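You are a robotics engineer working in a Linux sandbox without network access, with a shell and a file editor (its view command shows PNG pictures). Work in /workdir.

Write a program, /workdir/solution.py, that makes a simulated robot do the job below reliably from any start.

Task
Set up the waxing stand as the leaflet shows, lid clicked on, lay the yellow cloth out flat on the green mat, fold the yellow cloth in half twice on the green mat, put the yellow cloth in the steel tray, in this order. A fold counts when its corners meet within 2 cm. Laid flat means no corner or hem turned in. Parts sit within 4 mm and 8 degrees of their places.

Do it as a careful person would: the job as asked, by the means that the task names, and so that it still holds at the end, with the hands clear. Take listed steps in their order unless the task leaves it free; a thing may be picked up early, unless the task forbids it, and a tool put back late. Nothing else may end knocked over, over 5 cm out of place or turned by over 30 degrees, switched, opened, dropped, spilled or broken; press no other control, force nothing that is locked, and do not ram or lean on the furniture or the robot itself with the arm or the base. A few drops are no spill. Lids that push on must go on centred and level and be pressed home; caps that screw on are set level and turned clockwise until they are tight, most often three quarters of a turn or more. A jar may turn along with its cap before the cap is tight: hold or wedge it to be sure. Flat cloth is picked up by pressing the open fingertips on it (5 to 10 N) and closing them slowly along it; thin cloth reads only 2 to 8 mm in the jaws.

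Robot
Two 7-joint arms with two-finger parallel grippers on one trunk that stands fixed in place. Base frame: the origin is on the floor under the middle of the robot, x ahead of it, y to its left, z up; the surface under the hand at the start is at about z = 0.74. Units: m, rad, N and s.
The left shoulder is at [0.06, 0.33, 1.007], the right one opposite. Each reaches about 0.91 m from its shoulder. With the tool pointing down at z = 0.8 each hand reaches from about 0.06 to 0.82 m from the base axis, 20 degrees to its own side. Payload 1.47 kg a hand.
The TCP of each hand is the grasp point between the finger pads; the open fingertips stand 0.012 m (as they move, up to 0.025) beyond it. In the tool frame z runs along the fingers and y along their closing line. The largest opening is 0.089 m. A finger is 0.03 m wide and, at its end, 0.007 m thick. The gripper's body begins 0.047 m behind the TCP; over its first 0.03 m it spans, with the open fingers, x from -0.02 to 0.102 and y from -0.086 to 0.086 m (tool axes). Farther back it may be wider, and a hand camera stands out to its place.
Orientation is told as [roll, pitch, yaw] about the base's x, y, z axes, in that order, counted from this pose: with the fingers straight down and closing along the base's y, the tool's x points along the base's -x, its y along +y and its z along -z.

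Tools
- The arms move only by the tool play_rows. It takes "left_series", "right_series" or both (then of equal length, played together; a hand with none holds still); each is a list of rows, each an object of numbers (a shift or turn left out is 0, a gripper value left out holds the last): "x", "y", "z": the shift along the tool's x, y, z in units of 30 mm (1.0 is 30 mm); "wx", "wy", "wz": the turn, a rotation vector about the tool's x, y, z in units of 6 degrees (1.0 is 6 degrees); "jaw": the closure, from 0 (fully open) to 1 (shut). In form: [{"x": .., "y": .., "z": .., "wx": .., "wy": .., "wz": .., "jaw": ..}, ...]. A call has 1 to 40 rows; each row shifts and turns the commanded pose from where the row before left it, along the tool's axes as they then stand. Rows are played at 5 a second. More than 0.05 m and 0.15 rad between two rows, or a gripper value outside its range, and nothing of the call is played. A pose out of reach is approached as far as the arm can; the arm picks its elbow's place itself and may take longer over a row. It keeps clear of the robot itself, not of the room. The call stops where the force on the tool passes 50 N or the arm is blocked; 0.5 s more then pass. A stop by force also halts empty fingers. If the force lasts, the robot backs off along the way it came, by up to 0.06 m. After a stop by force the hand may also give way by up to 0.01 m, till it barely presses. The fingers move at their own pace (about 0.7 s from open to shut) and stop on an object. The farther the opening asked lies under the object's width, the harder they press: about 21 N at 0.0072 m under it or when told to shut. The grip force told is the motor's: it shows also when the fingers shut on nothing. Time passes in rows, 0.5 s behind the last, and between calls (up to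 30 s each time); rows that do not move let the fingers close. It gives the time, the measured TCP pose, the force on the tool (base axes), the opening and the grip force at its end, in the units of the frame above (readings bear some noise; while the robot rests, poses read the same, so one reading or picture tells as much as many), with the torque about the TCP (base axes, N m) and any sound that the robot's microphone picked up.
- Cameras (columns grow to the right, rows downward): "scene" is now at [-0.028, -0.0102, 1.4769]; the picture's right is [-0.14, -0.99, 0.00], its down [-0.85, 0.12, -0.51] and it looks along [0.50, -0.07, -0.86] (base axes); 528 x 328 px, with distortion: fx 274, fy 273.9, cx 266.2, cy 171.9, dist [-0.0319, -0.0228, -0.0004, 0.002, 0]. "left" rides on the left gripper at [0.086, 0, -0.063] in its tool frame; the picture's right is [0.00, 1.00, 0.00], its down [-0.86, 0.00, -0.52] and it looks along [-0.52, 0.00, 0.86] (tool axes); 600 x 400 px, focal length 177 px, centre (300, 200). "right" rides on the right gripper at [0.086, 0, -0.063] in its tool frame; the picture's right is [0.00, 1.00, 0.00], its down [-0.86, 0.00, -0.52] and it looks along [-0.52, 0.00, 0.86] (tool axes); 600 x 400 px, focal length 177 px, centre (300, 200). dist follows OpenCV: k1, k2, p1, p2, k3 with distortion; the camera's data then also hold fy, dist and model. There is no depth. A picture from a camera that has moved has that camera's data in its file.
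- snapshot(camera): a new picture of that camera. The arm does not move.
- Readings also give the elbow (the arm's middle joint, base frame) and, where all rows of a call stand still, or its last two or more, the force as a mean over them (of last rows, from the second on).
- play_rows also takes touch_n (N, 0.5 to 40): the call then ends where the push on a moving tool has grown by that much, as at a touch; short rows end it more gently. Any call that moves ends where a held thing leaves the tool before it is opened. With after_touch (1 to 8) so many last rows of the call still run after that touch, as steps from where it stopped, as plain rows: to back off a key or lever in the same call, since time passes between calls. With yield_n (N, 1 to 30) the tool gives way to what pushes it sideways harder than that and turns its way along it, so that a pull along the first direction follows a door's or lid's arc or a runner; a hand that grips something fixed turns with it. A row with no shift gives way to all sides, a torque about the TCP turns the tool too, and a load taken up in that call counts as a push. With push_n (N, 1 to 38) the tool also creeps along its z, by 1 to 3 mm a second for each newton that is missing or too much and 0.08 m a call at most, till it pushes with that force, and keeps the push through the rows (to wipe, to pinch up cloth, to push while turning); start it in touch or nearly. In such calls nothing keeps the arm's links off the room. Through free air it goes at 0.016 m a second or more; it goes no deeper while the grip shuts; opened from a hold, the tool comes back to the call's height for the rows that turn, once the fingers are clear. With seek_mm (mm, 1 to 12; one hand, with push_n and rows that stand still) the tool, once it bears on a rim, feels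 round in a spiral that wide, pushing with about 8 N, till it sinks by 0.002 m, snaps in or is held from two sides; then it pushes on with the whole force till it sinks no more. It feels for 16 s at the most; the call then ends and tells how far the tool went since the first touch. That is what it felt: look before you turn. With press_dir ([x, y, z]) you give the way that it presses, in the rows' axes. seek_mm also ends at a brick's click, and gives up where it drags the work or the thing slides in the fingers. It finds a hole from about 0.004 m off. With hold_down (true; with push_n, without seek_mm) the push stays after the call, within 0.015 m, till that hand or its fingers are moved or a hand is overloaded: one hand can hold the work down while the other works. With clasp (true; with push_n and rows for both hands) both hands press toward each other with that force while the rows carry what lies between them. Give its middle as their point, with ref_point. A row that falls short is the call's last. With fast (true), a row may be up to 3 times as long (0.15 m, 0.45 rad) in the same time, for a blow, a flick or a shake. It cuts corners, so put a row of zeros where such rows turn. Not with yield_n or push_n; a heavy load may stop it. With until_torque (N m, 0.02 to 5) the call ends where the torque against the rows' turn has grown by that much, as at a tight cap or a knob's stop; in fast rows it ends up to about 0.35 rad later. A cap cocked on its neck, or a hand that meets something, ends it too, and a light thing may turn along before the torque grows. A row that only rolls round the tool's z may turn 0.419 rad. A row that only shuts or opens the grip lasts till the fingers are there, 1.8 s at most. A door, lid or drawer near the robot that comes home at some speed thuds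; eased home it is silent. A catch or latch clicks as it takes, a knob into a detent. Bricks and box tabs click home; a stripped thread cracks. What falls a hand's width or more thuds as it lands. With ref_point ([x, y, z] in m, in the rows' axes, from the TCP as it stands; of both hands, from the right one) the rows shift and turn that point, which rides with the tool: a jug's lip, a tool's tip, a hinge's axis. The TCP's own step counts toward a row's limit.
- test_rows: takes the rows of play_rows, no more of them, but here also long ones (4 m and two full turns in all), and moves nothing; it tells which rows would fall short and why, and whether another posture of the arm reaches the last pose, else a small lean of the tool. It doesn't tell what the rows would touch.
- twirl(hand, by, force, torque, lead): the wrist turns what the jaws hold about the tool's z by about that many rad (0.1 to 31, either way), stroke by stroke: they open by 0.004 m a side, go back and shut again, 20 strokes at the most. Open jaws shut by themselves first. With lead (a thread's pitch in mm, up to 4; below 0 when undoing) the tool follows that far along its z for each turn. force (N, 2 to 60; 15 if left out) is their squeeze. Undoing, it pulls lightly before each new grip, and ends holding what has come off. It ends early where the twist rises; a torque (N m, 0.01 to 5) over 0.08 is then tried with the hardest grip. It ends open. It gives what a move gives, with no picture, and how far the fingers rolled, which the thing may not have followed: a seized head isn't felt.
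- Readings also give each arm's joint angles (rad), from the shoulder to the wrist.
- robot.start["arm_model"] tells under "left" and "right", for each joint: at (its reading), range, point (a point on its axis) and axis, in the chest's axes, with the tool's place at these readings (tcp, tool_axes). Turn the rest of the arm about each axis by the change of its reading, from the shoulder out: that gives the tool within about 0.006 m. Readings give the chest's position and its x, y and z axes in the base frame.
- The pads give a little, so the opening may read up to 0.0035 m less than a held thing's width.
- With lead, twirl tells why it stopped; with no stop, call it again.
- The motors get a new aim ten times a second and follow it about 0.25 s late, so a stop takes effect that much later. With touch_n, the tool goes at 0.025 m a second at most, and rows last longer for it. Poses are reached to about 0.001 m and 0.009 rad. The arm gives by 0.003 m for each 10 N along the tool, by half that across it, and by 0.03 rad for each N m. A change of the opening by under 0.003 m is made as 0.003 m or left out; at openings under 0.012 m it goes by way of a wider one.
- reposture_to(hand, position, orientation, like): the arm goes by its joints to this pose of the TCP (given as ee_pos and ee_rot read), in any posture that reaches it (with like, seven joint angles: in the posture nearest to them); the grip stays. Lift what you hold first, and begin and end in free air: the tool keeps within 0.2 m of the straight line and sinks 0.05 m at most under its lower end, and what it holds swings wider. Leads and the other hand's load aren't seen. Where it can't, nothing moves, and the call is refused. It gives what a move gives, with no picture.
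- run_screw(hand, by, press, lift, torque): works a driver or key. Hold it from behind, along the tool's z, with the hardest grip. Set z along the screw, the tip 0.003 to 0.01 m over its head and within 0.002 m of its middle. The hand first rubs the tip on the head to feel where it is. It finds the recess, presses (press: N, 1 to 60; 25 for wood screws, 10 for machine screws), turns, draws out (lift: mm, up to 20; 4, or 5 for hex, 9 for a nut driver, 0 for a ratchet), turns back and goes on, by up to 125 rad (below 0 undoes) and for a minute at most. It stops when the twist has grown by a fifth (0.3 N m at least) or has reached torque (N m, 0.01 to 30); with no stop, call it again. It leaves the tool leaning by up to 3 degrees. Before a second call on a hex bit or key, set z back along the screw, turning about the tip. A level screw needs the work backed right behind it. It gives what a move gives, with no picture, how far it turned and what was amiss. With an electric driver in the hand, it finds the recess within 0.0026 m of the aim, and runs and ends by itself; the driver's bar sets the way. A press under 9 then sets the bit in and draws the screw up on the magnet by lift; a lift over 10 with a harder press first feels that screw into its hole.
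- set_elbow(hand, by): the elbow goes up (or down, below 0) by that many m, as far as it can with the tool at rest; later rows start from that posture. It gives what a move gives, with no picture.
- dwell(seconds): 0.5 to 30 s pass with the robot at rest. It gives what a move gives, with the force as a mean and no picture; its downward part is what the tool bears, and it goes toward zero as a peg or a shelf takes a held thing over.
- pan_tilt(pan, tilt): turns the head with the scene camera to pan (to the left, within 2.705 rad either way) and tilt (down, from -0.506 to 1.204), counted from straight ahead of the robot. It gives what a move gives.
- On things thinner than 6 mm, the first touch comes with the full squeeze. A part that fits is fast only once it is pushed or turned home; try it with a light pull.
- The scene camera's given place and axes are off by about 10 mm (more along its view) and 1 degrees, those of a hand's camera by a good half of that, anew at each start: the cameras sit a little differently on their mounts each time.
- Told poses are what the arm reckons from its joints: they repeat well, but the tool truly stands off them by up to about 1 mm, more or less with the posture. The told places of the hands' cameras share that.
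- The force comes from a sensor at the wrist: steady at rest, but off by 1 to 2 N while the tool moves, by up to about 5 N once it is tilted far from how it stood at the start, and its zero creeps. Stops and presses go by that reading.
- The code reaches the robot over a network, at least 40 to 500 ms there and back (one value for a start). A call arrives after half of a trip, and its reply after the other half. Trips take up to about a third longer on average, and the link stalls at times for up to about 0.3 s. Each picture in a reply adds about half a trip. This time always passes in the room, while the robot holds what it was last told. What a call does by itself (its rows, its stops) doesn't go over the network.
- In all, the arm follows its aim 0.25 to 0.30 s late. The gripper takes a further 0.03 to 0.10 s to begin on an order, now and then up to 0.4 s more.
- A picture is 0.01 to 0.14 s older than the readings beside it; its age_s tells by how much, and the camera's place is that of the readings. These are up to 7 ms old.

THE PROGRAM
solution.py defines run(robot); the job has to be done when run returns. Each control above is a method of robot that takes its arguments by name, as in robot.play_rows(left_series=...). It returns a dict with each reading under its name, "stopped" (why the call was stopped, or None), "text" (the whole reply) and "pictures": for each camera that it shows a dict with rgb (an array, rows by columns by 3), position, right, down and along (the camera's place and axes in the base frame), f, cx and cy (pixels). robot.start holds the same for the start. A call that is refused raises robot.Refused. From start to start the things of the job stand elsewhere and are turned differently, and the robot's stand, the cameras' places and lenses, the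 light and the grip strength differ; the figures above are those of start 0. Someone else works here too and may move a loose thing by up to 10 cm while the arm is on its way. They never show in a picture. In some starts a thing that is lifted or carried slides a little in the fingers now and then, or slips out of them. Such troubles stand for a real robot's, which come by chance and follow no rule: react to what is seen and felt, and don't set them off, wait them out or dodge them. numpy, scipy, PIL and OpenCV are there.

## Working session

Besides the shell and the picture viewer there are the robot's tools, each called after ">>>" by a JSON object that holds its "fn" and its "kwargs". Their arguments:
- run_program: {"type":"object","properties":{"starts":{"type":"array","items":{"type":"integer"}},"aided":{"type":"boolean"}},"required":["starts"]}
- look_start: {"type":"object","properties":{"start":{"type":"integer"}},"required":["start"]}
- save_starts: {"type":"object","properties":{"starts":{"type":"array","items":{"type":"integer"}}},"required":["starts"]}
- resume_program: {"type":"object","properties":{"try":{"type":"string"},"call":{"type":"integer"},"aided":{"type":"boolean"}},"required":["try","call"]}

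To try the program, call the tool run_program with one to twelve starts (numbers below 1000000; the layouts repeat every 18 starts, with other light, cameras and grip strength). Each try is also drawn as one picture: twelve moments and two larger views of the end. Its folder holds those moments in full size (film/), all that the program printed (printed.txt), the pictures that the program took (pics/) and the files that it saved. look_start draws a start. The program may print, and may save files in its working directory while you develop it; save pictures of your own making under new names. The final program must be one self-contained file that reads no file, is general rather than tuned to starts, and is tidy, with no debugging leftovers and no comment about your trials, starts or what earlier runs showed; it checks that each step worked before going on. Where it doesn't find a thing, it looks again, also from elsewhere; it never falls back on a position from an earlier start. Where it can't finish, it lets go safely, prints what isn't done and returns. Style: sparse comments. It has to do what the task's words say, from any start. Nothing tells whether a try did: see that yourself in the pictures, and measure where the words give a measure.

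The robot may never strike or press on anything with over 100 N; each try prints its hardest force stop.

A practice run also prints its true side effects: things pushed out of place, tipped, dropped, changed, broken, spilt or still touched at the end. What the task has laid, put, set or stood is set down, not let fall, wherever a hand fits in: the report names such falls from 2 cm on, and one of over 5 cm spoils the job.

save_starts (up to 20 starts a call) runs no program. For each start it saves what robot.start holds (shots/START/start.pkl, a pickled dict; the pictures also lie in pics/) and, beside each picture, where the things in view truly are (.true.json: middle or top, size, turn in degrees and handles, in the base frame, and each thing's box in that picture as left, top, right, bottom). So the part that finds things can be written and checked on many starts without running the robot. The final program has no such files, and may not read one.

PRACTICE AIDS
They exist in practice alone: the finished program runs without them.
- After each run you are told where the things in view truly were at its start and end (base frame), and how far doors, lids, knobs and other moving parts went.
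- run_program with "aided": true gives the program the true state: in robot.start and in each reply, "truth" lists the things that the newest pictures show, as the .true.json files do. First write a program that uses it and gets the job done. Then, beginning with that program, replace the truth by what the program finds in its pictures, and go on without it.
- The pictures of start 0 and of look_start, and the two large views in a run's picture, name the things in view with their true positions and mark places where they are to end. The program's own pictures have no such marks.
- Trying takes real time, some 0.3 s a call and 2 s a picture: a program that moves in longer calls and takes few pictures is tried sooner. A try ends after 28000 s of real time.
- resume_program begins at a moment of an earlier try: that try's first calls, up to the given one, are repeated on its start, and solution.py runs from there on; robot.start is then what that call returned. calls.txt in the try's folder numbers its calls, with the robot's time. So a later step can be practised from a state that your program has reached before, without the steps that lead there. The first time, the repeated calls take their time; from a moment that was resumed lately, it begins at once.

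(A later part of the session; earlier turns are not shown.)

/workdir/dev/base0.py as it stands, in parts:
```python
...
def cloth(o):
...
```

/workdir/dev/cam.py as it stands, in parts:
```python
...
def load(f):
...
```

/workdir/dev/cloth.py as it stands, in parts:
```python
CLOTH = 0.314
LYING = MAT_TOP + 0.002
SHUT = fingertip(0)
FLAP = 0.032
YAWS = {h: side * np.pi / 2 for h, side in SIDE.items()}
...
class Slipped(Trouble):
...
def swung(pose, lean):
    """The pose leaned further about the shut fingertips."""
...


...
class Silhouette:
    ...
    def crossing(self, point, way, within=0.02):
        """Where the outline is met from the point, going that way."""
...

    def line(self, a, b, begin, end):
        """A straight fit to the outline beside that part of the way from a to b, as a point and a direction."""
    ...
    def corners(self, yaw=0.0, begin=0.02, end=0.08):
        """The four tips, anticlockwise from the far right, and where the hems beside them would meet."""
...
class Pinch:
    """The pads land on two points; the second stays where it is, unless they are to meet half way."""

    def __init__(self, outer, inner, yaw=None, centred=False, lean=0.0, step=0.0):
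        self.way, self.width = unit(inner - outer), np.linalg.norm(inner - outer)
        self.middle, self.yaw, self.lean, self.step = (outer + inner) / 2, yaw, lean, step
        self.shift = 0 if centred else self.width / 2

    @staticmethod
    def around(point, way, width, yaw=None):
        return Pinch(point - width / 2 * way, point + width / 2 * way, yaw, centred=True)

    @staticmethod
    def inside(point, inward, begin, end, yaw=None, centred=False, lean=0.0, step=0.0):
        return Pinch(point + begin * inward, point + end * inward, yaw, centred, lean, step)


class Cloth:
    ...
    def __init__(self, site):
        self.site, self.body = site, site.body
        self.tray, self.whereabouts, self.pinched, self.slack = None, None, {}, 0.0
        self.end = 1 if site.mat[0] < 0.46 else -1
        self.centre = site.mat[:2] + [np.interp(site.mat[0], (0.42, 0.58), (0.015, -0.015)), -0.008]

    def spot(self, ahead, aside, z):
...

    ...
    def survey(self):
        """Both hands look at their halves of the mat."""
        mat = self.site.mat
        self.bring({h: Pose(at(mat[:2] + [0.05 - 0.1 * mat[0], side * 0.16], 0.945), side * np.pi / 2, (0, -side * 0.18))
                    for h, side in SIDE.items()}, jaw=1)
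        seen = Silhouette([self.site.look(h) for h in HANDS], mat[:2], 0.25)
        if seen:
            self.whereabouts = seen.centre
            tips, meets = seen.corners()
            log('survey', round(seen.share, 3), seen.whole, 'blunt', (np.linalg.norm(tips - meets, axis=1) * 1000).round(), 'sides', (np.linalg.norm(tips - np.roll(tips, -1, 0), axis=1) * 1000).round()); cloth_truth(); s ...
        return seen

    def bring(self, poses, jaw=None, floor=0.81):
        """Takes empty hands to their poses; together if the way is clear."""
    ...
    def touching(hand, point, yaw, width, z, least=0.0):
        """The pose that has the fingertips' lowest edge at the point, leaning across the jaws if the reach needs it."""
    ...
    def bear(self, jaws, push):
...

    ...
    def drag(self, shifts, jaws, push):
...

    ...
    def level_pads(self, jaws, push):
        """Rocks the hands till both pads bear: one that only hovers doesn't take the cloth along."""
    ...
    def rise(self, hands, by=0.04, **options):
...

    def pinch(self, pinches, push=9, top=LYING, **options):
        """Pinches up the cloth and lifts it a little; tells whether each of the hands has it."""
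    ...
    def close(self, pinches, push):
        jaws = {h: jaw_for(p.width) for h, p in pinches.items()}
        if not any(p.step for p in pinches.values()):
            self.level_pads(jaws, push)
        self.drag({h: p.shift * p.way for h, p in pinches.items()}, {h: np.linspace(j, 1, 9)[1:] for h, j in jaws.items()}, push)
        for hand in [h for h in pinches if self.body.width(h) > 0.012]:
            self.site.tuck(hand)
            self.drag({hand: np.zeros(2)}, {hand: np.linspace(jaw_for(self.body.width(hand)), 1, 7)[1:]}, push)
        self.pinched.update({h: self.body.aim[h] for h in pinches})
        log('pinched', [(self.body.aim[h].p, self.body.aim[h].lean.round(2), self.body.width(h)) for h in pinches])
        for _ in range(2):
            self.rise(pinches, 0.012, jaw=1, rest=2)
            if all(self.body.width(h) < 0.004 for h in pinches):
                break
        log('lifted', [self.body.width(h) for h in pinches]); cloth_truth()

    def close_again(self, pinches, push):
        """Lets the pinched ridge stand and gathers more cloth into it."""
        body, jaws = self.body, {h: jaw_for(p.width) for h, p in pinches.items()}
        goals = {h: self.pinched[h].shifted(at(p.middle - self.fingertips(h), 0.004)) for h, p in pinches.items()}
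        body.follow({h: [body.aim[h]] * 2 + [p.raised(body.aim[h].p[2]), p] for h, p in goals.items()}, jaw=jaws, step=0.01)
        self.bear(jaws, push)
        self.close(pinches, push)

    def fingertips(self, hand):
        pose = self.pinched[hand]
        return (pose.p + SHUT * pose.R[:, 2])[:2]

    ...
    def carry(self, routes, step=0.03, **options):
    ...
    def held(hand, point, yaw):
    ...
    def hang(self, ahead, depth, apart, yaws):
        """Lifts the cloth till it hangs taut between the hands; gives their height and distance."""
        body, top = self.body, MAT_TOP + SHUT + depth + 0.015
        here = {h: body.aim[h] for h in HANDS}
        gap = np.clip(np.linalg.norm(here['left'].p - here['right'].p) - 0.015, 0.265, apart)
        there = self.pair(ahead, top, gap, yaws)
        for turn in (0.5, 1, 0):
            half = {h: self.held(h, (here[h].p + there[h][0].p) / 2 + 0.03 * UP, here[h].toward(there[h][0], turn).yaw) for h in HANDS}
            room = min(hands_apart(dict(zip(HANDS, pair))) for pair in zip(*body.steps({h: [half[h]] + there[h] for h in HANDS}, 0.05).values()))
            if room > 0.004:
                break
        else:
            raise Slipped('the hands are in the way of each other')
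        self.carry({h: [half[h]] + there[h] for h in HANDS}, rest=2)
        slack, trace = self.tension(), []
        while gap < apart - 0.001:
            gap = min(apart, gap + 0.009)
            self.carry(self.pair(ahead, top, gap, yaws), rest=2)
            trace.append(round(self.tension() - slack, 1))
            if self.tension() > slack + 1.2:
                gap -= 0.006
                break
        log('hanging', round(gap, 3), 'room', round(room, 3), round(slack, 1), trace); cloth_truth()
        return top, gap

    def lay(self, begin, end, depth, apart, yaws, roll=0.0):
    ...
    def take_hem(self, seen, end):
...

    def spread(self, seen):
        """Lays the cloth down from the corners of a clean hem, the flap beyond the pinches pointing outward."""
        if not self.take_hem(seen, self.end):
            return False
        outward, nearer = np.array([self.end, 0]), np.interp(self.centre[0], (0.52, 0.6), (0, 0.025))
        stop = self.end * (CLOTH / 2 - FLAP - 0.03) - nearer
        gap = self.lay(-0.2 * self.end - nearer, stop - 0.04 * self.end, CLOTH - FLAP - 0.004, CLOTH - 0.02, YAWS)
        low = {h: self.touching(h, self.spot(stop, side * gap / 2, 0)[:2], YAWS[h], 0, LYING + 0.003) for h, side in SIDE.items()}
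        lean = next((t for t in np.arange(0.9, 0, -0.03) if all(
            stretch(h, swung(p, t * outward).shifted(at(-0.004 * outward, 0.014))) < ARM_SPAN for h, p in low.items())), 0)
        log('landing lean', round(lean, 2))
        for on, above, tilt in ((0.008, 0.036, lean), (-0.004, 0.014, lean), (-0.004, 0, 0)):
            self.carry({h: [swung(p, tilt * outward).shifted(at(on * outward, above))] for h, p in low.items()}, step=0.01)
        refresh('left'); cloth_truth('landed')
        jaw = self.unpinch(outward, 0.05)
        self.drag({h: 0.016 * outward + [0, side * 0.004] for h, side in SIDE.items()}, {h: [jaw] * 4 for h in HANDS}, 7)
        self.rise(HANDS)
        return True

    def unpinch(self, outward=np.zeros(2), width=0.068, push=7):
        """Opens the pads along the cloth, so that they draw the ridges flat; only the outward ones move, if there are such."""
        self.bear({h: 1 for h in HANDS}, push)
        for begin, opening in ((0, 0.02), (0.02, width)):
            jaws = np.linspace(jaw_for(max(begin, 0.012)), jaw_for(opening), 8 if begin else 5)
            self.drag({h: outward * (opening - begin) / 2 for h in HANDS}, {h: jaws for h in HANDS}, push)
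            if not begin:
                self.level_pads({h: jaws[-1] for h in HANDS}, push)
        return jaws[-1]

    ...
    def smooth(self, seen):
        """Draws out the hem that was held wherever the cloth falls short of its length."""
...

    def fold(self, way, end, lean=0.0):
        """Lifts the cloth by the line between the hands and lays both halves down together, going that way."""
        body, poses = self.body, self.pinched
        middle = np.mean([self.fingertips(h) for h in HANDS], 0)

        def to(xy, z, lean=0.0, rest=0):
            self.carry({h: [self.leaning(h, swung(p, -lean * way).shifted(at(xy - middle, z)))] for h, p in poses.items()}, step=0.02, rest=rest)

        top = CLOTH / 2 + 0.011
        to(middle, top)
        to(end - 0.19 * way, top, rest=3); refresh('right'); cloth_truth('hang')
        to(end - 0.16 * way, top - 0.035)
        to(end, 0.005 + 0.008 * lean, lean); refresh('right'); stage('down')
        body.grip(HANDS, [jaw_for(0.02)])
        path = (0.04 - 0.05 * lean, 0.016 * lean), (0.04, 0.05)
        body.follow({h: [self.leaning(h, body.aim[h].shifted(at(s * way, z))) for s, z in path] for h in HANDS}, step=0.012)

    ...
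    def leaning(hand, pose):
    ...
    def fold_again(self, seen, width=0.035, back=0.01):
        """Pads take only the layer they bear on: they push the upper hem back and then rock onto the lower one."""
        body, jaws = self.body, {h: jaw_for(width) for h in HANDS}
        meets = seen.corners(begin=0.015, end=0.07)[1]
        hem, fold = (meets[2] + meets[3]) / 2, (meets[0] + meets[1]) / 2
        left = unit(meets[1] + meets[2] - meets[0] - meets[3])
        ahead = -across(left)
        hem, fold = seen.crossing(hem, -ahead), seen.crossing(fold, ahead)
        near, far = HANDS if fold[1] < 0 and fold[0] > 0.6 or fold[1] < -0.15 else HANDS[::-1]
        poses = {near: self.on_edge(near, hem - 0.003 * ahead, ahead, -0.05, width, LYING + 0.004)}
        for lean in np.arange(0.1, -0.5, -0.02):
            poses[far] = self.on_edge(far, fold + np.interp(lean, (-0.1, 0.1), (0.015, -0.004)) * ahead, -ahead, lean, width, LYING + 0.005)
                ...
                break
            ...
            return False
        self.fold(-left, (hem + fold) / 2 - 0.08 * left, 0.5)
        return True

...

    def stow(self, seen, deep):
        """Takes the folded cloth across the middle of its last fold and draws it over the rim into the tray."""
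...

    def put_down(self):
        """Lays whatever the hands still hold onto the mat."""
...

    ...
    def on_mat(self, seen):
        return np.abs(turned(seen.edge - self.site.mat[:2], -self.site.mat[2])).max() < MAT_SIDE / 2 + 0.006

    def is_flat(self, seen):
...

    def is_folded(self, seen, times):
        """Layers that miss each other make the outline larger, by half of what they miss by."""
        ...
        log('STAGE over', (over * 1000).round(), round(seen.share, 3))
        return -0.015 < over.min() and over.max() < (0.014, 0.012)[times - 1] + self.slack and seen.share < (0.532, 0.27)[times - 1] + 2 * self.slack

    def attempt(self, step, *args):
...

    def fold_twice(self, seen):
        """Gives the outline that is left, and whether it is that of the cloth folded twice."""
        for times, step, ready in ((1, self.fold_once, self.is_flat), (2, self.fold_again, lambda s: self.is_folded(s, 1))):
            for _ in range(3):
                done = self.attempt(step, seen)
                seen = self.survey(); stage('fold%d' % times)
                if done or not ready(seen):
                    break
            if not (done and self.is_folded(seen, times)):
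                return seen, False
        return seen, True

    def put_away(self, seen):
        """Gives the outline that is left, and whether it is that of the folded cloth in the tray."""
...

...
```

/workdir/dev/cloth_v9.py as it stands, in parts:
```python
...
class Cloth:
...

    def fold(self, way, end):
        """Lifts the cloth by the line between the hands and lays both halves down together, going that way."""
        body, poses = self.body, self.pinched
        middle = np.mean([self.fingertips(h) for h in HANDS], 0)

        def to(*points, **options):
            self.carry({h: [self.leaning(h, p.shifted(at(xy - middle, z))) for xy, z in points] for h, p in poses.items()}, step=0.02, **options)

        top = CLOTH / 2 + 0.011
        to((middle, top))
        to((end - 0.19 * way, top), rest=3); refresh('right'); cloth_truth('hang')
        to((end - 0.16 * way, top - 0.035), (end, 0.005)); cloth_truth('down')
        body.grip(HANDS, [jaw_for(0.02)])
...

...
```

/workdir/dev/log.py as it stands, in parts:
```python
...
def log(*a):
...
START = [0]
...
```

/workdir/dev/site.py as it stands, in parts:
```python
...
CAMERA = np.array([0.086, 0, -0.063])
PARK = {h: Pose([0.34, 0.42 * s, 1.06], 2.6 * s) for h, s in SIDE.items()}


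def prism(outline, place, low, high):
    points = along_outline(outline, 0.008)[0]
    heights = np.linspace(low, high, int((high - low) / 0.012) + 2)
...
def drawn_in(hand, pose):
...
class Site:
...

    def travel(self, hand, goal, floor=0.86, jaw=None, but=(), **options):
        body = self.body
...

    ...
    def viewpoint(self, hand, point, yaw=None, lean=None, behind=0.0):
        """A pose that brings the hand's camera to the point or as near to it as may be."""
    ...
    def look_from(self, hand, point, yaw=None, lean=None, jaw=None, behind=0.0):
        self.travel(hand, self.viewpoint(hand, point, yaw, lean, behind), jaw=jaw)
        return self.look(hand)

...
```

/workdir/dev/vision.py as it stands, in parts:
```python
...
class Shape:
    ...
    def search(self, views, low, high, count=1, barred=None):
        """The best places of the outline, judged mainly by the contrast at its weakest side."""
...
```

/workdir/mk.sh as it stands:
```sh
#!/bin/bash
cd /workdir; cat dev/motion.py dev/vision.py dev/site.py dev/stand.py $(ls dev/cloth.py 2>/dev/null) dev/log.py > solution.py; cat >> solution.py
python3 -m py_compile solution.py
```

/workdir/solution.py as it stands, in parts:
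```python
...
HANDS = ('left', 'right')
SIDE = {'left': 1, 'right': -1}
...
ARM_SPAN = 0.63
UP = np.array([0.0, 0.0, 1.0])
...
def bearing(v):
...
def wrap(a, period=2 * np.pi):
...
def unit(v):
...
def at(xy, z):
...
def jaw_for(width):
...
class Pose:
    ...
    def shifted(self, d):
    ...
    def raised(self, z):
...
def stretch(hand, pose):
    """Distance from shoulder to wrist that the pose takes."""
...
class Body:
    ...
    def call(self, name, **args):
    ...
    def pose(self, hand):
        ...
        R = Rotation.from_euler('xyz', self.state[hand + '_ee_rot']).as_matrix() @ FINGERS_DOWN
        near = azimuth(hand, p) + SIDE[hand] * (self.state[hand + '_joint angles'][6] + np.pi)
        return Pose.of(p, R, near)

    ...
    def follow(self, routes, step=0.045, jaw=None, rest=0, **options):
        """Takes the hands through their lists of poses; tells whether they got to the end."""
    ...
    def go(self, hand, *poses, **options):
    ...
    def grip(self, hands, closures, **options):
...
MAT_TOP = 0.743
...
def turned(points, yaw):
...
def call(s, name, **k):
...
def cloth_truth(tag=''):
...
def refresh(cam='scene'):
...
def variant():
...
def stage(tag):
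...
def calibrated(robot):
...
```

```bash
cd /workdir && awk '/fold 2/{f=1} f' runs/110_start5/log.txt | grep -v imbal | head -32 | cut -c1-250; ls runs/110_start5/pics | tail -40 | head -12
```

```text
 279.3 #129 fold 2 [0.4177 0.0438] [0.5741 0.0376] right 0.1 0.01100204039671869
 304.7 #140 STAGE rocked open 0.51 [317, 1, 312, 4, 316, 313] xy [317, 1, 312, 4, 316, 313] z [1, 0, 0, 1] top 13
 319.0 #147 pinched [(([0.4302, 0.0417, 0.7717]), ([0.4 , 0.05]), 0.0), (([0.5597, 0.0373, 0.7701]), ([-0.09, -0.  ]), 0.0024)]
 320.4 #148 lifted [0.0, 0.0021]
 320.4 #148    TRUE  [[0.414, -0.102, 0.745], [0.435, 0.201, 0.744], [0.441, 0.198, 0.745], [0.421, -0.098, 0.745]] open 0.48 top 0.77 d01 12 23 30 02 13 [304, 7, 297, 8, 301, 299]
 337.1 #156 pinched [(([0.4066, 0.0403, 0.7718]), ([0.4 , 0.13]), 0.0021)]
 338.5 #157 lifted [0.0021]
 338.5 #157    TRUE  [[0.414, -0.099, 0.745], [0.43, 0.19, 0.745], [0.438, 0.193, 0.745], [0.414, -0.086, 0.745]] open 0.46 top 0.774 d01 12 23 30 02 13 [289, 9, 280, 13, 293, 276]
 338.5 #158   lengths left [151. 161.]
 338.5 #158    TRUE  [[0.414, -0.099, 0.745], [0.43, 0.19, 0.745], [0.438, 0.193, 0.745], [0.414, -0.086, 0.745]] open 0.46 top 0.774 d01 12 23 30 02 13 [289, 9, 280, 13, 293, 276]
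 338.5 #159   lengths right [143. 137.]
 338.5 #159    TRUE  [[0.414, -0.099, 0.745], [0.43, 0.19, 0.745], [0.438, 0.193, 0.745], [0.414, -0.086, 0.745]] open 0.46 top 0.774 d01 12 23 30 02 13 [289, 9, 280, 13, 293, 276]
 344.6 #162    TRUE hang [[0.443, 0.144, 0.764], [0.449, 0.156, 0.766], [0.469, 0.158, 0.761], [0.441, 0.147, 0.781]] open 0.07 top 0.929 d01 12 23 30 02 13 [14, 21, 36, 17, 30, 19]
 350.3 #165 STAGE down open 0.25 [5, 11, 32, 21, 13, 21] xy [4, 11, 32, 21, 13, 21] z [0, 2, 0, 0] top 24
 363.4 #171 survey 0.267 True blunt [ 9.  4. 15.  3.] sides [145. 157. 160. 155.]
 363.4 #171    TRUE  [[0.443, 0.113, 0.744], [0.447, 0.112, 0.746], [0.455, 0.119, 0.744], [0.434, 0.094, 0.744]] open 0.26 top 0.765 d01 12 23 30 02 13 [5, 11, 33, 21, 13, 22]
 363.4 #171 STAGE fold2 open 0.26 [5, 11, 33, 21, 13, 22] xy [4, 11, 33, 21, 13, 22] z [0, 2, 0, 0] top 21
 363.4 #171 STAGE over [-1. 11. 16.  1.] 0.267
 370.3 #173    >> play_rows ['right hand out of reach, approached as far as the arm can: row 4 (row 4: joint 6 at its end (1 is at the shoulder); short by 0.02 m and 0.035 rad)']
 370.3 #174 heap [ 0.5784 -0.2773 -0.0069] [0.5979 0.0958] [-0.7875 -0.6163] [0.5641 0.0693] 0.24062496299348396 True
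 373.4 #175    >> play_rows ['right hand out of reach, approached as far as the arm can: row 3 (row 3: joint 6 at its end (1 is at the shoulder); short by 0.008 m and 0.052 rad)']
 374.7 #176    >> play_rows ['right hand out of reach, approached as far as the arm can: row 2 (row 2: joint 6 at its end (1 is at the shoulder); short by 0.007 m and 0.07 rad)']
 374.7 #176 STAGE slipped open_up the hand does not get to the cloth
 377.7 #178    >> play_rows ['right hand out of reach, approached as far as the arm can: row 1 (row 1: joint 6 at its end (1 is at the shoulder); short by 0.008 m and 0.0 rad)']
 381.6 #181 survey 0.266 True blunt [ 9.  5. 15.  3.] sides [144. 157. 159. 155.]
 381.6 #181    TRUE  [[0.443, 0.113, 0.744], [0.447, 0.112, 0.746], [0.455, 0.119, 0.744], [0.434, 0.094, 0.744]] open 0.26 top 0.765 d01 12 23 30 02 13 [5, 11, 33, 21, 13, 22]
 381.6 #181 STAGE rough open 0.26 [5, 11, 33, 21, 13, 22] xy [4, 11, 33, 21, 13, 22] z [0, 2, 0, 0] top 21
 381.6 #181 tip [0.4398 0.1218] [ 0.986  -0.1668] [-0.1537 -0.9881] True [8, 8]
 381.6 #181 tip [ 0.4285 -0.0503] [ 1. -0.] [0.0596 0.9982] True [104, 108]
 381.6 #181 STAGE missed spread
 389.1 #186 survey 0.267 True blunt [ 9.  4. 15.  3.] sides [144. 157. 159. 154.]
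 389.1 #186    TRUE  [[0.443, 0.113, 0.744], [0.447, 0.112, 0.746], [0.455, 0.119, 0.744], [0.434, 0.094, 0.744]] open 0.26 top 0.765 d01 12 23 30 02 13 [5, 11, 33, 21, 13, 22]
200_right.json
200_right.png
206_left.json
206_left.png
207_right.json
207_right.png
210_right.json
210_right.png
216_left.json
216_left.png
217_right.json
217_right.png
```

```bash
cd /workdir && cat > f2.py <<'EOF'
import re,glob,sys,numpy as np
C=lambda l:np.array(eval(re.search(r'\[\[.*\]\]',l).group(0)))
for r in sys.argv[1:]:
  for d in sorted(glob.glob(f'runs/{r}_start*' if '_' not in r else 'runs/'+r.replace('_','_start'))):
    L=open(d+'/log.txt').read().split('\n')
    for i,l in enumerate(L):
        if ' fold 2 ' in l:
            o=C([m for m in L[:i] if 'TRUE' in m and '[[' in m][-1])
            order=sorted(range(4),key=lambda k:(o[k,1]<o[:,1].mean(),-o[k,2]))
            f=lambda o,n=2:' '.join('(%s)'%','.join('%3d'%v for v in ((o[k]-o.mean(0))[:n]*1000).round()) for k in order)
            print(d[5:],'near',l.split(']')[2].split()[0],'LtLbRtRb',f(o))
            for m in L[i+1:]:
                if ' pinched ' in m: print('     pin',[(np.round(1000*(np.array(p[0][:2])+0.025*np.array(p[1])-o.mean(0)[:2])).astype(int).tolist(),round(p[2]*1e4)) for p in eval(m.split('pinched')[1])],end='')
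                if ' lengths ' in m: print(' ',m.split('lengths')[1].replace('.',''),end='')
                if 'TRUE hang' in m: print('\n     hang ',f(C(m),3))
                if 'STAGE fold2' in m or 'STAGE tray' in m: pass
                if ' survey ' in m: print('     after',f(C(L[L.index(m)+1]))); break
EOF
python3 f2.py 109_0 109_2 109_5 109_7 109_8 109_13 110
```

```text
109_start0 near right LtLbRtRb (  0,158) ( -2,160) (  2,-159) (  2,-159)
     pin [([17, 0], 44), ([137, 2], 67)]   left [151 144]   right [141 144]
     hang  (  3, 23,  3) ( -2, 16, -6) (  3,-20,  4) ( -3,-19, -3)
     after (  0,  4) ( -7,  5) (  4,-10) (  4,  2)
109_start2 near right LtLbRtRb (  0,156) ( -1,161) (  0,-158) (  0,-158)
     pin [([17, 3], 29), ([138, 1], 16)]   left [146 146]   right [139 143]
     hang  ( -4,  2, -2) (  8, 15,  1) (  5,-13,  4) ( -8, -5, -3)
     after ( -1,  3) (  4,  4) (  2,-11) ( -6,  2)
109_start5 near right LtLbRtRb (  6,160) (  7,158) ( -6,-160) ( -7,-159)
     pin [([18, 2], 32), ([133, -9], 35)]   left [149 147]   right [140 141]
     hang  (  6,  7,  1) ( -2, -1, -1) ( -8,  0, -1) (  5, -5,  3)
     after (  0,  2) ( -2,  4) (  1,  2) (  1, -7)
109_start7 near right LtLbRtRb (  1,160) ( -2,156) (  1,-154) ( -1,-163)
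     pin [([19, -2], 32), ([131, -4], 47)]   left [143 142]   right [141 131]
     hang  (  3,  1, -8) ( 15, 16, -1) (-16,  1,  6) ( -1,-18,  4)
     after (  8, 12) (  7,  9) (-11, -7) ( -3,-15)
109_start8 near right LtLbRtRb (  5,159) (  6,158) ( -5,-159) ( -5,-159)
     pin [([20, 1], 27), ([135, -6], 40)]   left [139 147]   right [144 143]
     hang  (  7,  6,  3) ( -4,  2, -2) (  6, -9,  4) ( -9,  2, -3)
     after (  5,  2) ( -1,  3) (  0, -6) ( -5,  3)
109_start13 near left LtLbRtRb ( -2,156) ( -1,161) (  1,-159) (  2,-158)
     pin [([18, -6], 35), ([139, 1], 16)]   left [142 136]   right [152 141]
     hang  ( -2, 26,  3) ( -2, 10,-11) (  3,-21,  4) (  2,-16,  3)
     after ( -4,  6) ( -7,  8) (  8, -8) (  2, -5)
110_start0 near right LtLbRtRb ( -7,157) ( -9,160) (  9,-159) (  9,-158)
     pin [([13, -1], 32), ([136, 9], 71)]   left [146 147]   right [149 140]
     hang  (  7, 10,  1) (-11, 15, -3) (  4,-12,  4) ( -1,-13, -4)
     after ( 19, 24) ( -3, -9) (-14, -1) ( -2,-15)
110_start10 near right LtLbRtRb ( -2,162) (  1,155) (  3,-160) ( -3,-156)
     pin [([19, 3], 36), ([138, -1], 68)]   left [146 143]   right [140 142]
     hang  (  4, 18,  2) (-11, -4, -3) (  1, -8, -7) (  7, -7,  7)
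     after ( -7,  3) ( -6,  5) ( 10,  5) (  3,-13)
110_start2 near right LtLbRtRb (  0,160) (  1,157) (  0,-159) ( -1,-159)
     pin [([18, 2], 29), ([136, -2], 23)]   left [146 143]   right [141 144]
     hang  ( 10, 19,  0) ( -6,  9, -1) (  9,-13,  3) (-14,-14, -1)
     after (  8,  8) (  2,  5) (  1,-16) (-11,  4)
110_start3 near right LtLbRtRb ( -3,161) ( -2,156) (  3,-161) (  2,-155)
     pin [([18, 3], 0), ([138, 3], 0)]     pin [([-3, 2], 0), ([158, 8], 0)]     pin [([-2, 4], 0), ([156, 5], 0)]     after (  5,150) (  2,148) ( -5,-153) ( -3,-146)
110_start3 near right LtLbRtRb (  2,148) (  5,150) ( -3,-146) ( -5,-153)
     pin [([20, 1], 20), ([138, -6], 20)]   left [151 142]   right [142 139]
     hang  (-13,  1, -4) ( 27, 13, -8) (  4, -5, 15) (-17, -8, -4)
     after (-12,  9) ( 33, 20) ( -5,-36) (-15,  8)
110_start5 near right LtLbRtRb (  5,159) (  8,158) ( -6,-159) ( -6,-159)
     pin [([19, 0], 0), ([136, -5], 24)]     pin [([-5, 1], 21)]   left [151 161]   right [143 137]
     hang  ( 18,  7, -7) ( -2,  5, -2) (-10, -4, 13) ( -8, -7, -4)
     after ( 10, 10) (  2,  3) (-11,-15) ( -2,  4)
110_start8 near right LtLbRtRb ( -2,160) (  1,157) (  2,-158) ( -1,-159)
     pin [([19, 2], 36), ([136, -2], 27)]   left [142 149]   right [143 143]
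     hang  (  6,  5,  1) ( -5, 13, -2) (  6, -9,  4) ( -7,-11, -2)
     after (  1,  3) (  0,  5) ( -1,-10) (  1,  2)
110_start9 near right LtLbRtRb (  2,158) (  1,159) ( -4,-157) (  0,-160)
     pin [([16, 1], 25), ([135, 1], 20)]   left [147 152]   right [143 147]
     hang  (  0, 18,  6) ( -1, 22, -5) ( -3,-22,  3) (  4,-18, -6)
     after ( 12, -1) ( 14,  3) (-26,  2) ( -2, -5)
```

```bash
cd /workdir && awk '/#23[0-9] /{f=1} f' runs/110_start3/log.txt | grep -v -E "imbal|TRUE" | head -24 | cut -c1-230; grep -h elbow runs/110_start{3,5}/log.txt | cut -c1-70 | head -30 | tr '\n' ';'; head -c 1500 runs/110_start5/pics/174_right.json; sed -n 172,178p runs/110_start5/calls.txt | cut -c1-200; python3 -c "
import pickle;s=pickle.load(open('/workdir/shots/0/start.pkl','rb'))
for j in s['arm_model']['right']['joints'] if 'joints' in s['arm_model']['right'] else s['arm_model']['right']: print(j)"
```

```text
 499.3 #235 survey 0.268 True blunt [9. 3. 3. 3.] sides [153. 158. 154. 158.]
 499.3 #235 STAGE fold2 open 0.25 [3, 46, 68, 45, 49, 46] xy [3, 46, 68, 45, 49, 46] z [0, 1, 0, 0] top 27
 499.3 #235 STAGE over [ 6.  3. -2. -0.] 0.268
 506.4 #238 tray [ 0.4547 -0.2603  0.1098] 0.3961449190974236 [([0.455, -0.261, 0.752], -84.0)]
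 506.4 #238 stow [ 0.4881 -0.0075] [0.4942 0.1544]
 511.5 #239    elbow right -0.11 play_rows
 511.5 #239    >> play_rows ['right hand out of reach, approached as far as the arm can: row 13 (row 13: joint 6, 7 at its end (1 is at the shoulder); short by 0.008 m and 0.035 rad)']
 514.8 #242    >> play_rows ['right hand out of reach, approached as far as the arm can: row 1 (row 1: joint 6, 7 at its end (1 is at the shoulder); short by 0.01 m and 0.0 rad)']
 517.3 #244    >> play_rows ['right hand out of reach, approached as far as the arm can: row 3 (row 3: joint 6, 7 at its end (1 is at the shoulder); short by 0.019 m and 0.017 rad)']
 525.5 #248    >> play_rows ['right hand out of reach, approached as far as the arm can: row 3 (row 3: joint 7 at its end (1 is at the shoulder); short by 0.002 m and 0.0 rad)']
 528.0 #250    >> play_rows ['right hand out of reach, approached as far as the arm can: row 1 (row 1: joint 7 at its end (1 is at the shoulder); short by 0.0 m and 0.0 rad)']
 528.0 #250 pinched [(([ 0.4869, -0.0011,  0.7694]), ([0.01, 0.08]), 0.0232)]
 529.6 #251    >> play_rows ['right hand out of reach, approached as far as the arm can: row 1 (row 1: joint 7 at its end (1 is at the shoulder); short by 0.005 m and 0.0 rad)']
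 529.6 #251 lifted [0.002]
 532.7 #253    elbow right -0.17 play_rows
 549.4 #262    elbow right -0.1 play_rows
 550.7 #264 STAGE tray open 0.27 [3, 23, 21, 25, 26, 24] xy [3, 22, 21, 24, 25, 23] z [8, 8, 3, 1] top 21
 550.7 #264 STAGE rim -2
 550.7 #264 STAGE over [-4. -7. 11. -8.] 0.256
 550.7 #264 STAGE DONE
   1.5 #1    elbow left 0.12 play_rows; 107.6 #43    elbow right -0.13 play_rows; 511.5 #239    elbow right -0.11 play_rows; 532.7 #253    elbow right -0.17 play_rows; 549.4 #262    elbow right -0.1 play_rows;   1.5 #1    elbow left 0.17 play_rows; 405.4 #193    elbow right -0.13 play_rows; 559.9 #278    elbow right -0.15 play_rows; 620.0 #319    elbow right -0.12 play_rows;172 367.6 s play_rows
173 370.3 s play_rows
174 370.6 s snapshot
175 373.4 s play_rows
176 374.7 s play_rows
177 376.7 s play_rows
178 377.7 s play_rows
at
range
point
axis
slides
tcp
tool_axeshead: cannot open 'runs/110_start5/pics/174_right.json' for reading: No such file or directory
```

```bash
cd /workdir && python3 - <<'EOF'
import pickle,numpy as np
np.set_printoptions(precision=3,suppress=True,linewidth=200)
s=pickle.load(open('/workdir/shots/0/start.pkl','rb'))
for h in ('right',):
    m=s['arm_model'][h]
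    for k in m: print(k,np.array(m[k]).tolist() if k!='slides' else m[k])
EOF
grep -l "joint.*at its end" runs/10[0-9]*/log.txt runs/110*/log.txt | while read f; do echo -n "$f $(grep -c 'at its end' $f) $(grep -m1 -o '#[0-9]* .*joint [0-9, ]* at' $f | sed -E "s/>>.*'(left|right).*joint/\1 joint/"); "; done; ls *.py
```

```text
at [1.54898, -0.76009, -0.93253, 2.00626, -0.58975, 1.63817, -2.41152]
range [[-3.05433, 3.05433], [-2.02458, 2.05949], [-3.05433, 3.05433], [-0.05236, 3.15905], [-3.05433, 3.05433], [-1.65806, 3.10669], [-3.05433, 3.05433]]
point [[0.06, -0.33, 0.0], [0.06, -0.33, 0.0], [0.0556, -0.5318, 0.2123], [0.0982, -0.5101, 0.2339], [0.3782, -0.3169, 0.321], [0.3782, -0.3169, 0.321], [0.4349, -0.2663, 0.224]]
axis [[0.0, 0.0, 1.0], [-0.9998, 0.0219, 0.0], [-0.0151, -0.6889, 0.7247], [-0.5829, 0.595, 0.5534], [0.743, 0.666, 0.0665], [-0.6674, 0.7447, -0.0018], [0.0006, -0.0019, -1.0]]
slides [False, False, False, False, False, False, False]
tcp [0.4349, -0.2666, 0.0742]
tool_axes [[-1.0, -0.0006, -0.0006], [-0.0006, 1.0, -0.0019], [0.0006, -0.0019, -1.0]]
runs/109_start5/log.txt 2 #206    right joint 7 at; runs/110_start3/log.txt 6 #239    right joint 6, 7 at; runs/110_start5/log.txt 60 #173    right joint 6 at; runs/110_start9/log.txt 1 #225    right joint 6 at; at.py
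bl.py
ce.py
crop.py
f2.py
flap.py
kite.py
last3.py
m1.py
m2.py
m3.py
me.py
mont.py
pe.py
pinchstat.py
pk.py
pp.py
ps2.py
solution.py
sp.py
sr.py
sv.py
tv.py
undef.py
```

```bash
cd /workdir && cat > ed.py <<'EOF'
class Ed:
    def __init__(s,f): s.f=f; s.s=open(f).read()
    def rep(s,a,b,n=1):
        assert s.s.count(a)==n,(a,s.s.count(a)); s.s=s.s.replace(a,b)
    def between(s,a,b,new):
        i=s.s.index(a); j=s.s.index(b,i) if b else len(s.s); s.s=s.s[:i]+new+s.s[j:]
    def save(s): open(s.f,'w').write(s.s)
EOF
python3 - <<'EOF'
from ed import Ed
e=Ed('dev/cloth.py')
e.between('    def close_again(','    def fingertips(','''    def close_again(self, pinches, push):
        """Lets the pinched ridge stand and gathers more cloth into it."""
        body, jaws = self.body, {h: jaw_for(p.width) for h, p in pinches.items()}
        goals = {h: self.landed[h].shifted(0.004 * UP) for h in pinches}
        body.follow({h: [body.aim[h]] * 2 + [p.raised(body.aim[h].p[2]), p] for h, p in goals.items()}, jaw=jaws, step=0.01)
        self.bear(jaws, push)
        self.close(pinches, push)

''')
e.rep('''            self.level_pads(jaws, push)
        self.drag({h: p.shift''','''            self.level_pads(jaws, push)
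        self.landed.update({h: self.body.aim[h] for h in pinches})
        self.drag({h: p.shift''')
e.rep('self.tray, self.whereabouts, self.pinched, self.slack = None, None, {}, 0.0','self.tray, self.whereabouts, self.landed, self.pinched, self.slack = None, None, {}, {}, 0.0')
e.between('    def spread(','    def unpinch(','''    def spread(self, seen, kind=0):
        """Lays the cloth down from the corners of a clean hem, the flap beyond the pinches pointing outward."""
        if not self.take_hem(seen, self.end):
            return False
        outward, nearer = np.array([self.end, 0]), np.interp(self.centre[0], (0.58, 0.62), (0, 0.012))
        stop = self.end * (CLOTH / 2 - FLAP - 0.03) - nearer
        gap = self.lay(-0.2 * self.end - nearer, stop - 0.04 * self.end, CLOTH - FLAP - 0.004, CLOTH - 0.008, YAWS)
        low = {h: self.touching(h, self.spot(stop, side * gap / 2, 0)[:2], YAWS[h], 0, LYING + 0.003) for h, side in SIDE.items()}
        path = [((0.01, 0.024, 0.6), (-0.016, 0.014, 0.6), (-0.034, 0.002, 0.6), (-0.004, 0, 0)),
                ((0.01, 0.02, 0), (-0.016, 0.011, 0), (-0.034, 0, 0), (-0.004, 0, 0)),
                ((0.008, 0.03, 0.9), (-0.014, 0.014, 0.9), (-0.026, 0, 0), (-0.004, 0, 0)),
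                ((0.008, 0.03, 0.9), (-0.006, 0.014, 0.9), (-0.018, 0, 0))][kind]
        for share in np.arange(1, 0, -0.04):
            routes = {h: [swung(p, share * lean * outward).shifted(at(on * outward, z)) for on, z, lean in path] for h, p in low.items()}
            if all(stretch(h, p) < ARM_SPAN for h in HANDS for p in routes[h]):
                break
        log('landing share', round(share, 2))
        self.carry(routes, step=0.01)
        refresh('left'); cloth_truth('landed')
        jaw = self.unpinch(outward, 0.05)
        self.drag({h: (0.012 - path[-1][0]) * outward + [0, side * 0.005] for h, side in SIDE.items()}, {h: [jaw] * 4 for h in HANDS}, 7)
        self.rise(HANDS)
        return True

''')
e.rep("gap -= 0.006","gap -= 0.005")
e.between('    def fold(self','    @staticmethod\n    def leaning(','''    def fold(self, way, end):
        """Lifts the cloth by the line between the hands and lays both halves down together, going that way."""
        body, top = self.body, CLOTH / 2 + 0.011
        shift = end - np.mean([self.fingertips(h) for h in HANDS], 0)
        for xy, z, rest in (((0, 0), top, 0), (shift - 0.19 * way, top, 3), (shift - 0.16 * way, top - 0.035, 0), (shift, 0.005, 0)):
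            self.carry({h: [self.leaning(h, p.shifted(at(xy, z)))] for h, p in self.pinched.items()}, step=0.02, rest=rest)
            if rest: refresh('right'); cloth_truth('hang')
        body.grip(HANDS, [jaw_for(0.02)])
        if not body.follow({h: [self.leaning(h, body.aim[h].shifted(at(0.04 * way, z))) for z in (0, 0.05)] for h in HANDS}, step=0.012):
            self.rise(HANDS)

''')
e.rep('- 0.08 * left, 0.5)','- 0.06 * left)')
e.between('    def stow(','    def put_down(','''    def take_fold(self, seen, deep):
        """Takes the folded cloth across the middle of its last fold; gives the way from there into it."""
        meets = seen.corners(begin=0.015, end=0.07)[1]
        fold, hem = (meets[0] + meets[3]) / 2, (meets[1] + meets[2]) / 2
        inward = unit(hem - fold)
        fold = seen.crossing(fold, -inward)
        log('stow', fold, hem)
        if not self.pinch({'right': Pinch.inside(fold, inward, -0.012, deep, -np.pi, step=0.004)}, push=7, top=LYING + 0.004, firm=0):
            raise Slipped('the folded cloth is not in the fingers')
        return inward

    def draw(self, end, way, yaw, path):
        """Draws the cloth by its fold up to that point and sets it down."""
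        for back, z in path + [(0, 0.012)]:
            self.carry({'right': [self.held('right', at(end - back * way, MAT_TOP + SHUT + z), yaw)]}, step=0.015)
        self.body.grip(['right'], [jaw_for(0.02)])
        self.body.go('right', drawn_in('right', self.body.aim['right'].shifted(at(0.005 * way, 0.06))), step=0.012)
        return True

    def settle(self, seen):
        """A short pull on the fold lets the layers slide into line."""
        way = -self.take_fold(seen, 0.031)
        return self.draw(self.fingertips('right') + 0.08 * way, way, self.body.aim['right'].yaw, [(0.065, 0.045), (0.015, 0.035)])

    def stow(self, seen, deep):
        """Draws the folded cloth over the rim into the tray."""
        inward = self.take_fold(seen, deep)
        turn = wrap(self.tray[2] - bearing(inward), np.pi / 2)
        way, self.whereabouts = -turned(inward, turn), self.tray[:2]
        return self.draw(self.tray[:2] + (CLOTH / 4 - 0.018) * way, way, self.body.aim['right'].yaw + turn,
                         [(0.2, 0.05), (0.14, 0.055), (0.02, 0.045)])

''')
e.between('    def fold_twice(','    def put_away(','''    def fold_twice(self, seen):
        """Gives the outline that is left, and whether it is that of the cloth folded twice."""
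        for times, step in ((1, self.fold_once), (2, self.fold_again), (2, self.settle)):
            done = self.attempt(step, seen)
            seen = self.survey(); stage('fold%d' % times)
            if not (done and self.is_folded(seen, times, 0.012 * (step == self.fold_again))):
                return seen, False
        return seen, True

''')
e.rep('def is_folded(self, seen, times):','def is_folded(self, seen, times, spare=0.0):')
e.rep("[times - 1] + self.slack and seen.share < (0.532, 0.27)[times - 1] + 2 * self.slack","[times - 1] + self.slack + spare and seen.share < (0.532, 0.27)[times - 1] + 2 * (self.slack + spare)")
e.rep('''        mat = self.site.mat
        self.bring(''','''        mat = self.site.mat
        for hand in HANDS:
            self.site.unwind(hand)
        self.bring(''')
e.rep('MAT_SIDE / 2 + 0.006','MAT_SIDE / 2 + 0.01')
e.save()
e=Ed('dev/site.py')
e.rep('''    def travel(self''','''    def unwind(self, hand):
        """Takes an empty arm whose wrist has flipped over back to its usual posture."""
        body, pose = self.body, PARK[hand]
        if body.state[hand + '_joint angles'][5] < 0:
            log('STAGE unwind', hand, np.round(body.state[hand + '_joint angles'], 2))
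            body.go(hand, drawn_in(hand, body.aim[hand].raised(pose.p[2])))
            body.call('reposture_to', hand=hand, position=pose.p.tolist(), like=POSTURE[hand],
                      orientation=[0.0, 0.0, wrap(pose.yaw)])
            body.aim[hand] = body.pose(hand)

    def travel(self''')
e.rep('''        self.travel(hand, self.viewpoint(''','''        self.unwind(hand)
        self.travel(hand, self.viewpoint(''')
e.rep('''for h, s in SIDE.items()}


def prism''','''for h, s in SIDE.items()}
POSTURE = {h: [-0.3 * s, -0.3, 0.0, 2.3, 0.0, 1.1, -0.85] for h, s in SIDE.items()}


def prism''')
e.save()
EOF
cat > dev/run_exp.py <<'EOF'
@guarded
def run(robot):
    b,site,c=calibrated(robot)
    log('PARKED',[np.round(b.state[h+'_joint angles'],2) for h in HANDS])
    k=variant(); seen=None
    for count in range(2):
        c.attempt(c.open_up,count>0); seen=c.survey(); stage('rough')
        if seen.share>0.6: break
    for i in range(3):
        if b.state['clock']>400: break
        kind=(k+i)%4
        ok=c.attempt(c.spread,seen,kind); seen=c.survey(); stage('spread%d'%kind)
        if not ok: return
    if b.state['clock']>440: return
    seen=c.smooth(seen)
    if c.is_flat(seen):
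        seen,ok=c.fold_twice(seen)
        if ok: c.put_away(seen)
EOF
./mk.sh < dev/run_exp.py && python3 undef.py solution.py; grep -v -E "imbal|TRUE" runs/110_start7/log.txt | head -32 | cut -c1-170; python3 - <<'EOF'
import pickle,numpy as np
s=pickle.load(open('/workdir/shots/0/start.pkl','rb'))
for h in ('left','right'): print(np.round(s['arm_model'][h]['axis'],2).tolist(), s['arm_model'][h]['at'])
EOF
```

```text
undefined set()
unused ['verbose', 'on_level', 'set_up', 'finish']
self attrs set()
   0.0 #0 CHECKPOINT cached s/108_start7
  14.2 #5    elbow right 0.1 play_rows
  29.9 #16 heap [ 0.5618 -0.3321 -0.0459] [ 0.7023 -0.2536] [-0.712  -0.7021] [ 0.6752 -0.2802] 0.0019476362326195235 True
  45.9 #20 pinched [(([ 0.6778, -0.2796,  0.7904]), ([0.01, 0.01]), 0.0021)]
  47.0 #21 lifted [0.0021]
  47.0 #21 trail -3.19 -4.24
  64.9 #28 trailed
  68.3 #30 tip [0.4396 0.0409] [ 0.684  -0.7295] [-0.525  -0.8511] False [8, 8]
  72.2 #31 trail -4.24 -4.64
  87.3 #38 trailed
  91.2 #40 tip [0.3973 0.0372] [ 0.8659 -0.5002] [-0.052  -0.9986] False [8, 8]
  95.1 #41 trail -4.64 -3.94
 110.2 #48 trailed
 114.0 #50 tip [0.4039 0.0366] [ 0.8343 -0.5513] [-0.1107 -0.9939] False [8, 8]
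 128.3 #54 pinched [(([ 0.4291, -0.0166,  0.769 ]), ([ 0.01, -0.01]), 0.0047)]
 129.4 #55 lifted [0.0025]
 138.8 #61 hanging 0.329 room 0.143 -0.0 [(0.3), (0.6), (1.0), (1.4)]
 149.9 #67 laid
 158.5 #71 tip [0.5187 0.0019] [ 0.8086 -0.5883] [-0.1981  0.9802] False [8, 12]
 158.5 #71 STAGE missed open_up
 172.6 #79 survey 0.248 True blunt [26. 18. 39. 23.] sides [207. 112. 235.  39.]
 172.6 #79 STAGE rough open 0.23 [52, 16, 237, 196, 54, 225] xy [52, 16, 235, 194, 54, 224] z [0, 3, 0, 27] top 46
 172.6 #79 tip [0.5394 0.0815] [0.9673 0.2535] [ 0.1548 -0.988 ] True [8, 8]
 172.6 #79 tip [ 0.6257 -0.137 ] [0.2312 0.9729] [-0.3207  0.9472] False [8, 8]
 172.6 #79 STAGE missed spread
 178.6 #84 survey 0.248 True blunt [27. 21. 38. 21.] sides [209. 110. 234.  40.]
 178.6 #84 STAGE spread open 0.23 [52, 16, 237, 196, 54, 225] xy [52, 16, 235, 194, 54, 224] z [0, 3, 0, 27] top 46
 178.6 #84 tip [0.6622 0.0517] [-0.7529  0.6581] [ 0.2965 -0.955 ] False [8, 52]
 178.6 #84 tip [ 0.6535 -0.1586] [-0.7774  0.6289] [0.1656 0.9862] False [16, 16]
 178.6 #84 STAGE missed turn_round
 185.1 #87    elbow left 0.09 play_rows
 188.7 #90 heap [ 0.5618 -0.3321 -0.0459] [ 0.6519 -0.1484] [-0.397   0.9178] [ 0.6349 -0.109 ] 0.11270664961618464 True
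[[0.0, 0.0, -1.0], [0.63, 0.78, 0.0], [0.21, -0.17, -0.96], [0.42, 0.9, -0.07], [-0.84, 0.42, 0.34], [0.44, 0.9, 0.0], [-0.0, -0.0, 1.0]] [0.67963, -0.27122, -0.25395, 2.18568, -0.07278, 1.21999, -2.68327]
[[0.0, 0.0, 1.0], [-1.0, 0.02, 0.0], [-0.02, -0.69, 0.72], [-0.58, 0.6, 0.55], [0.74, 0.67, 0.07], [-0.67, 0.74, -0.0], [0.0, -0.0, -1.0]] [1.54898, -0.76009, -0.93253, 2.00626, -0.58975, 1.63817, -2.41152]
```

```bash
cd /workdir && python3 - <<'EOF'
from ed import Ed
e=Ed('dev/site.py')
e.rep("POSTURE = {h: [-0.3 * s, -0.3, 0.0, 2.3, 0.0, 1.1, -0.85] for h, s in SIDE.items()}","PARK_JOINTS = [-0.3, -0.3, 0.0, 2.3, 0.0, 1.1, -0.85]")
e.rep("like=POSTURE[hand]","like=PARK_JOINTS")
e.rep("[0.0, 0.0, wrap(pose.yaw)]","[0.0, 0.0, pose.yaw]")
e.save()
e=Ed('dev/run_exp.py')
e.rep("k=variant(); seen=None","k=[0,1,2,3,5,8,9,10,11,13,15,17].index(START[0]); seen=None")
e.save()
EOF
./mk.sh < dev/run_exp.py
```

```text
(no output)
```

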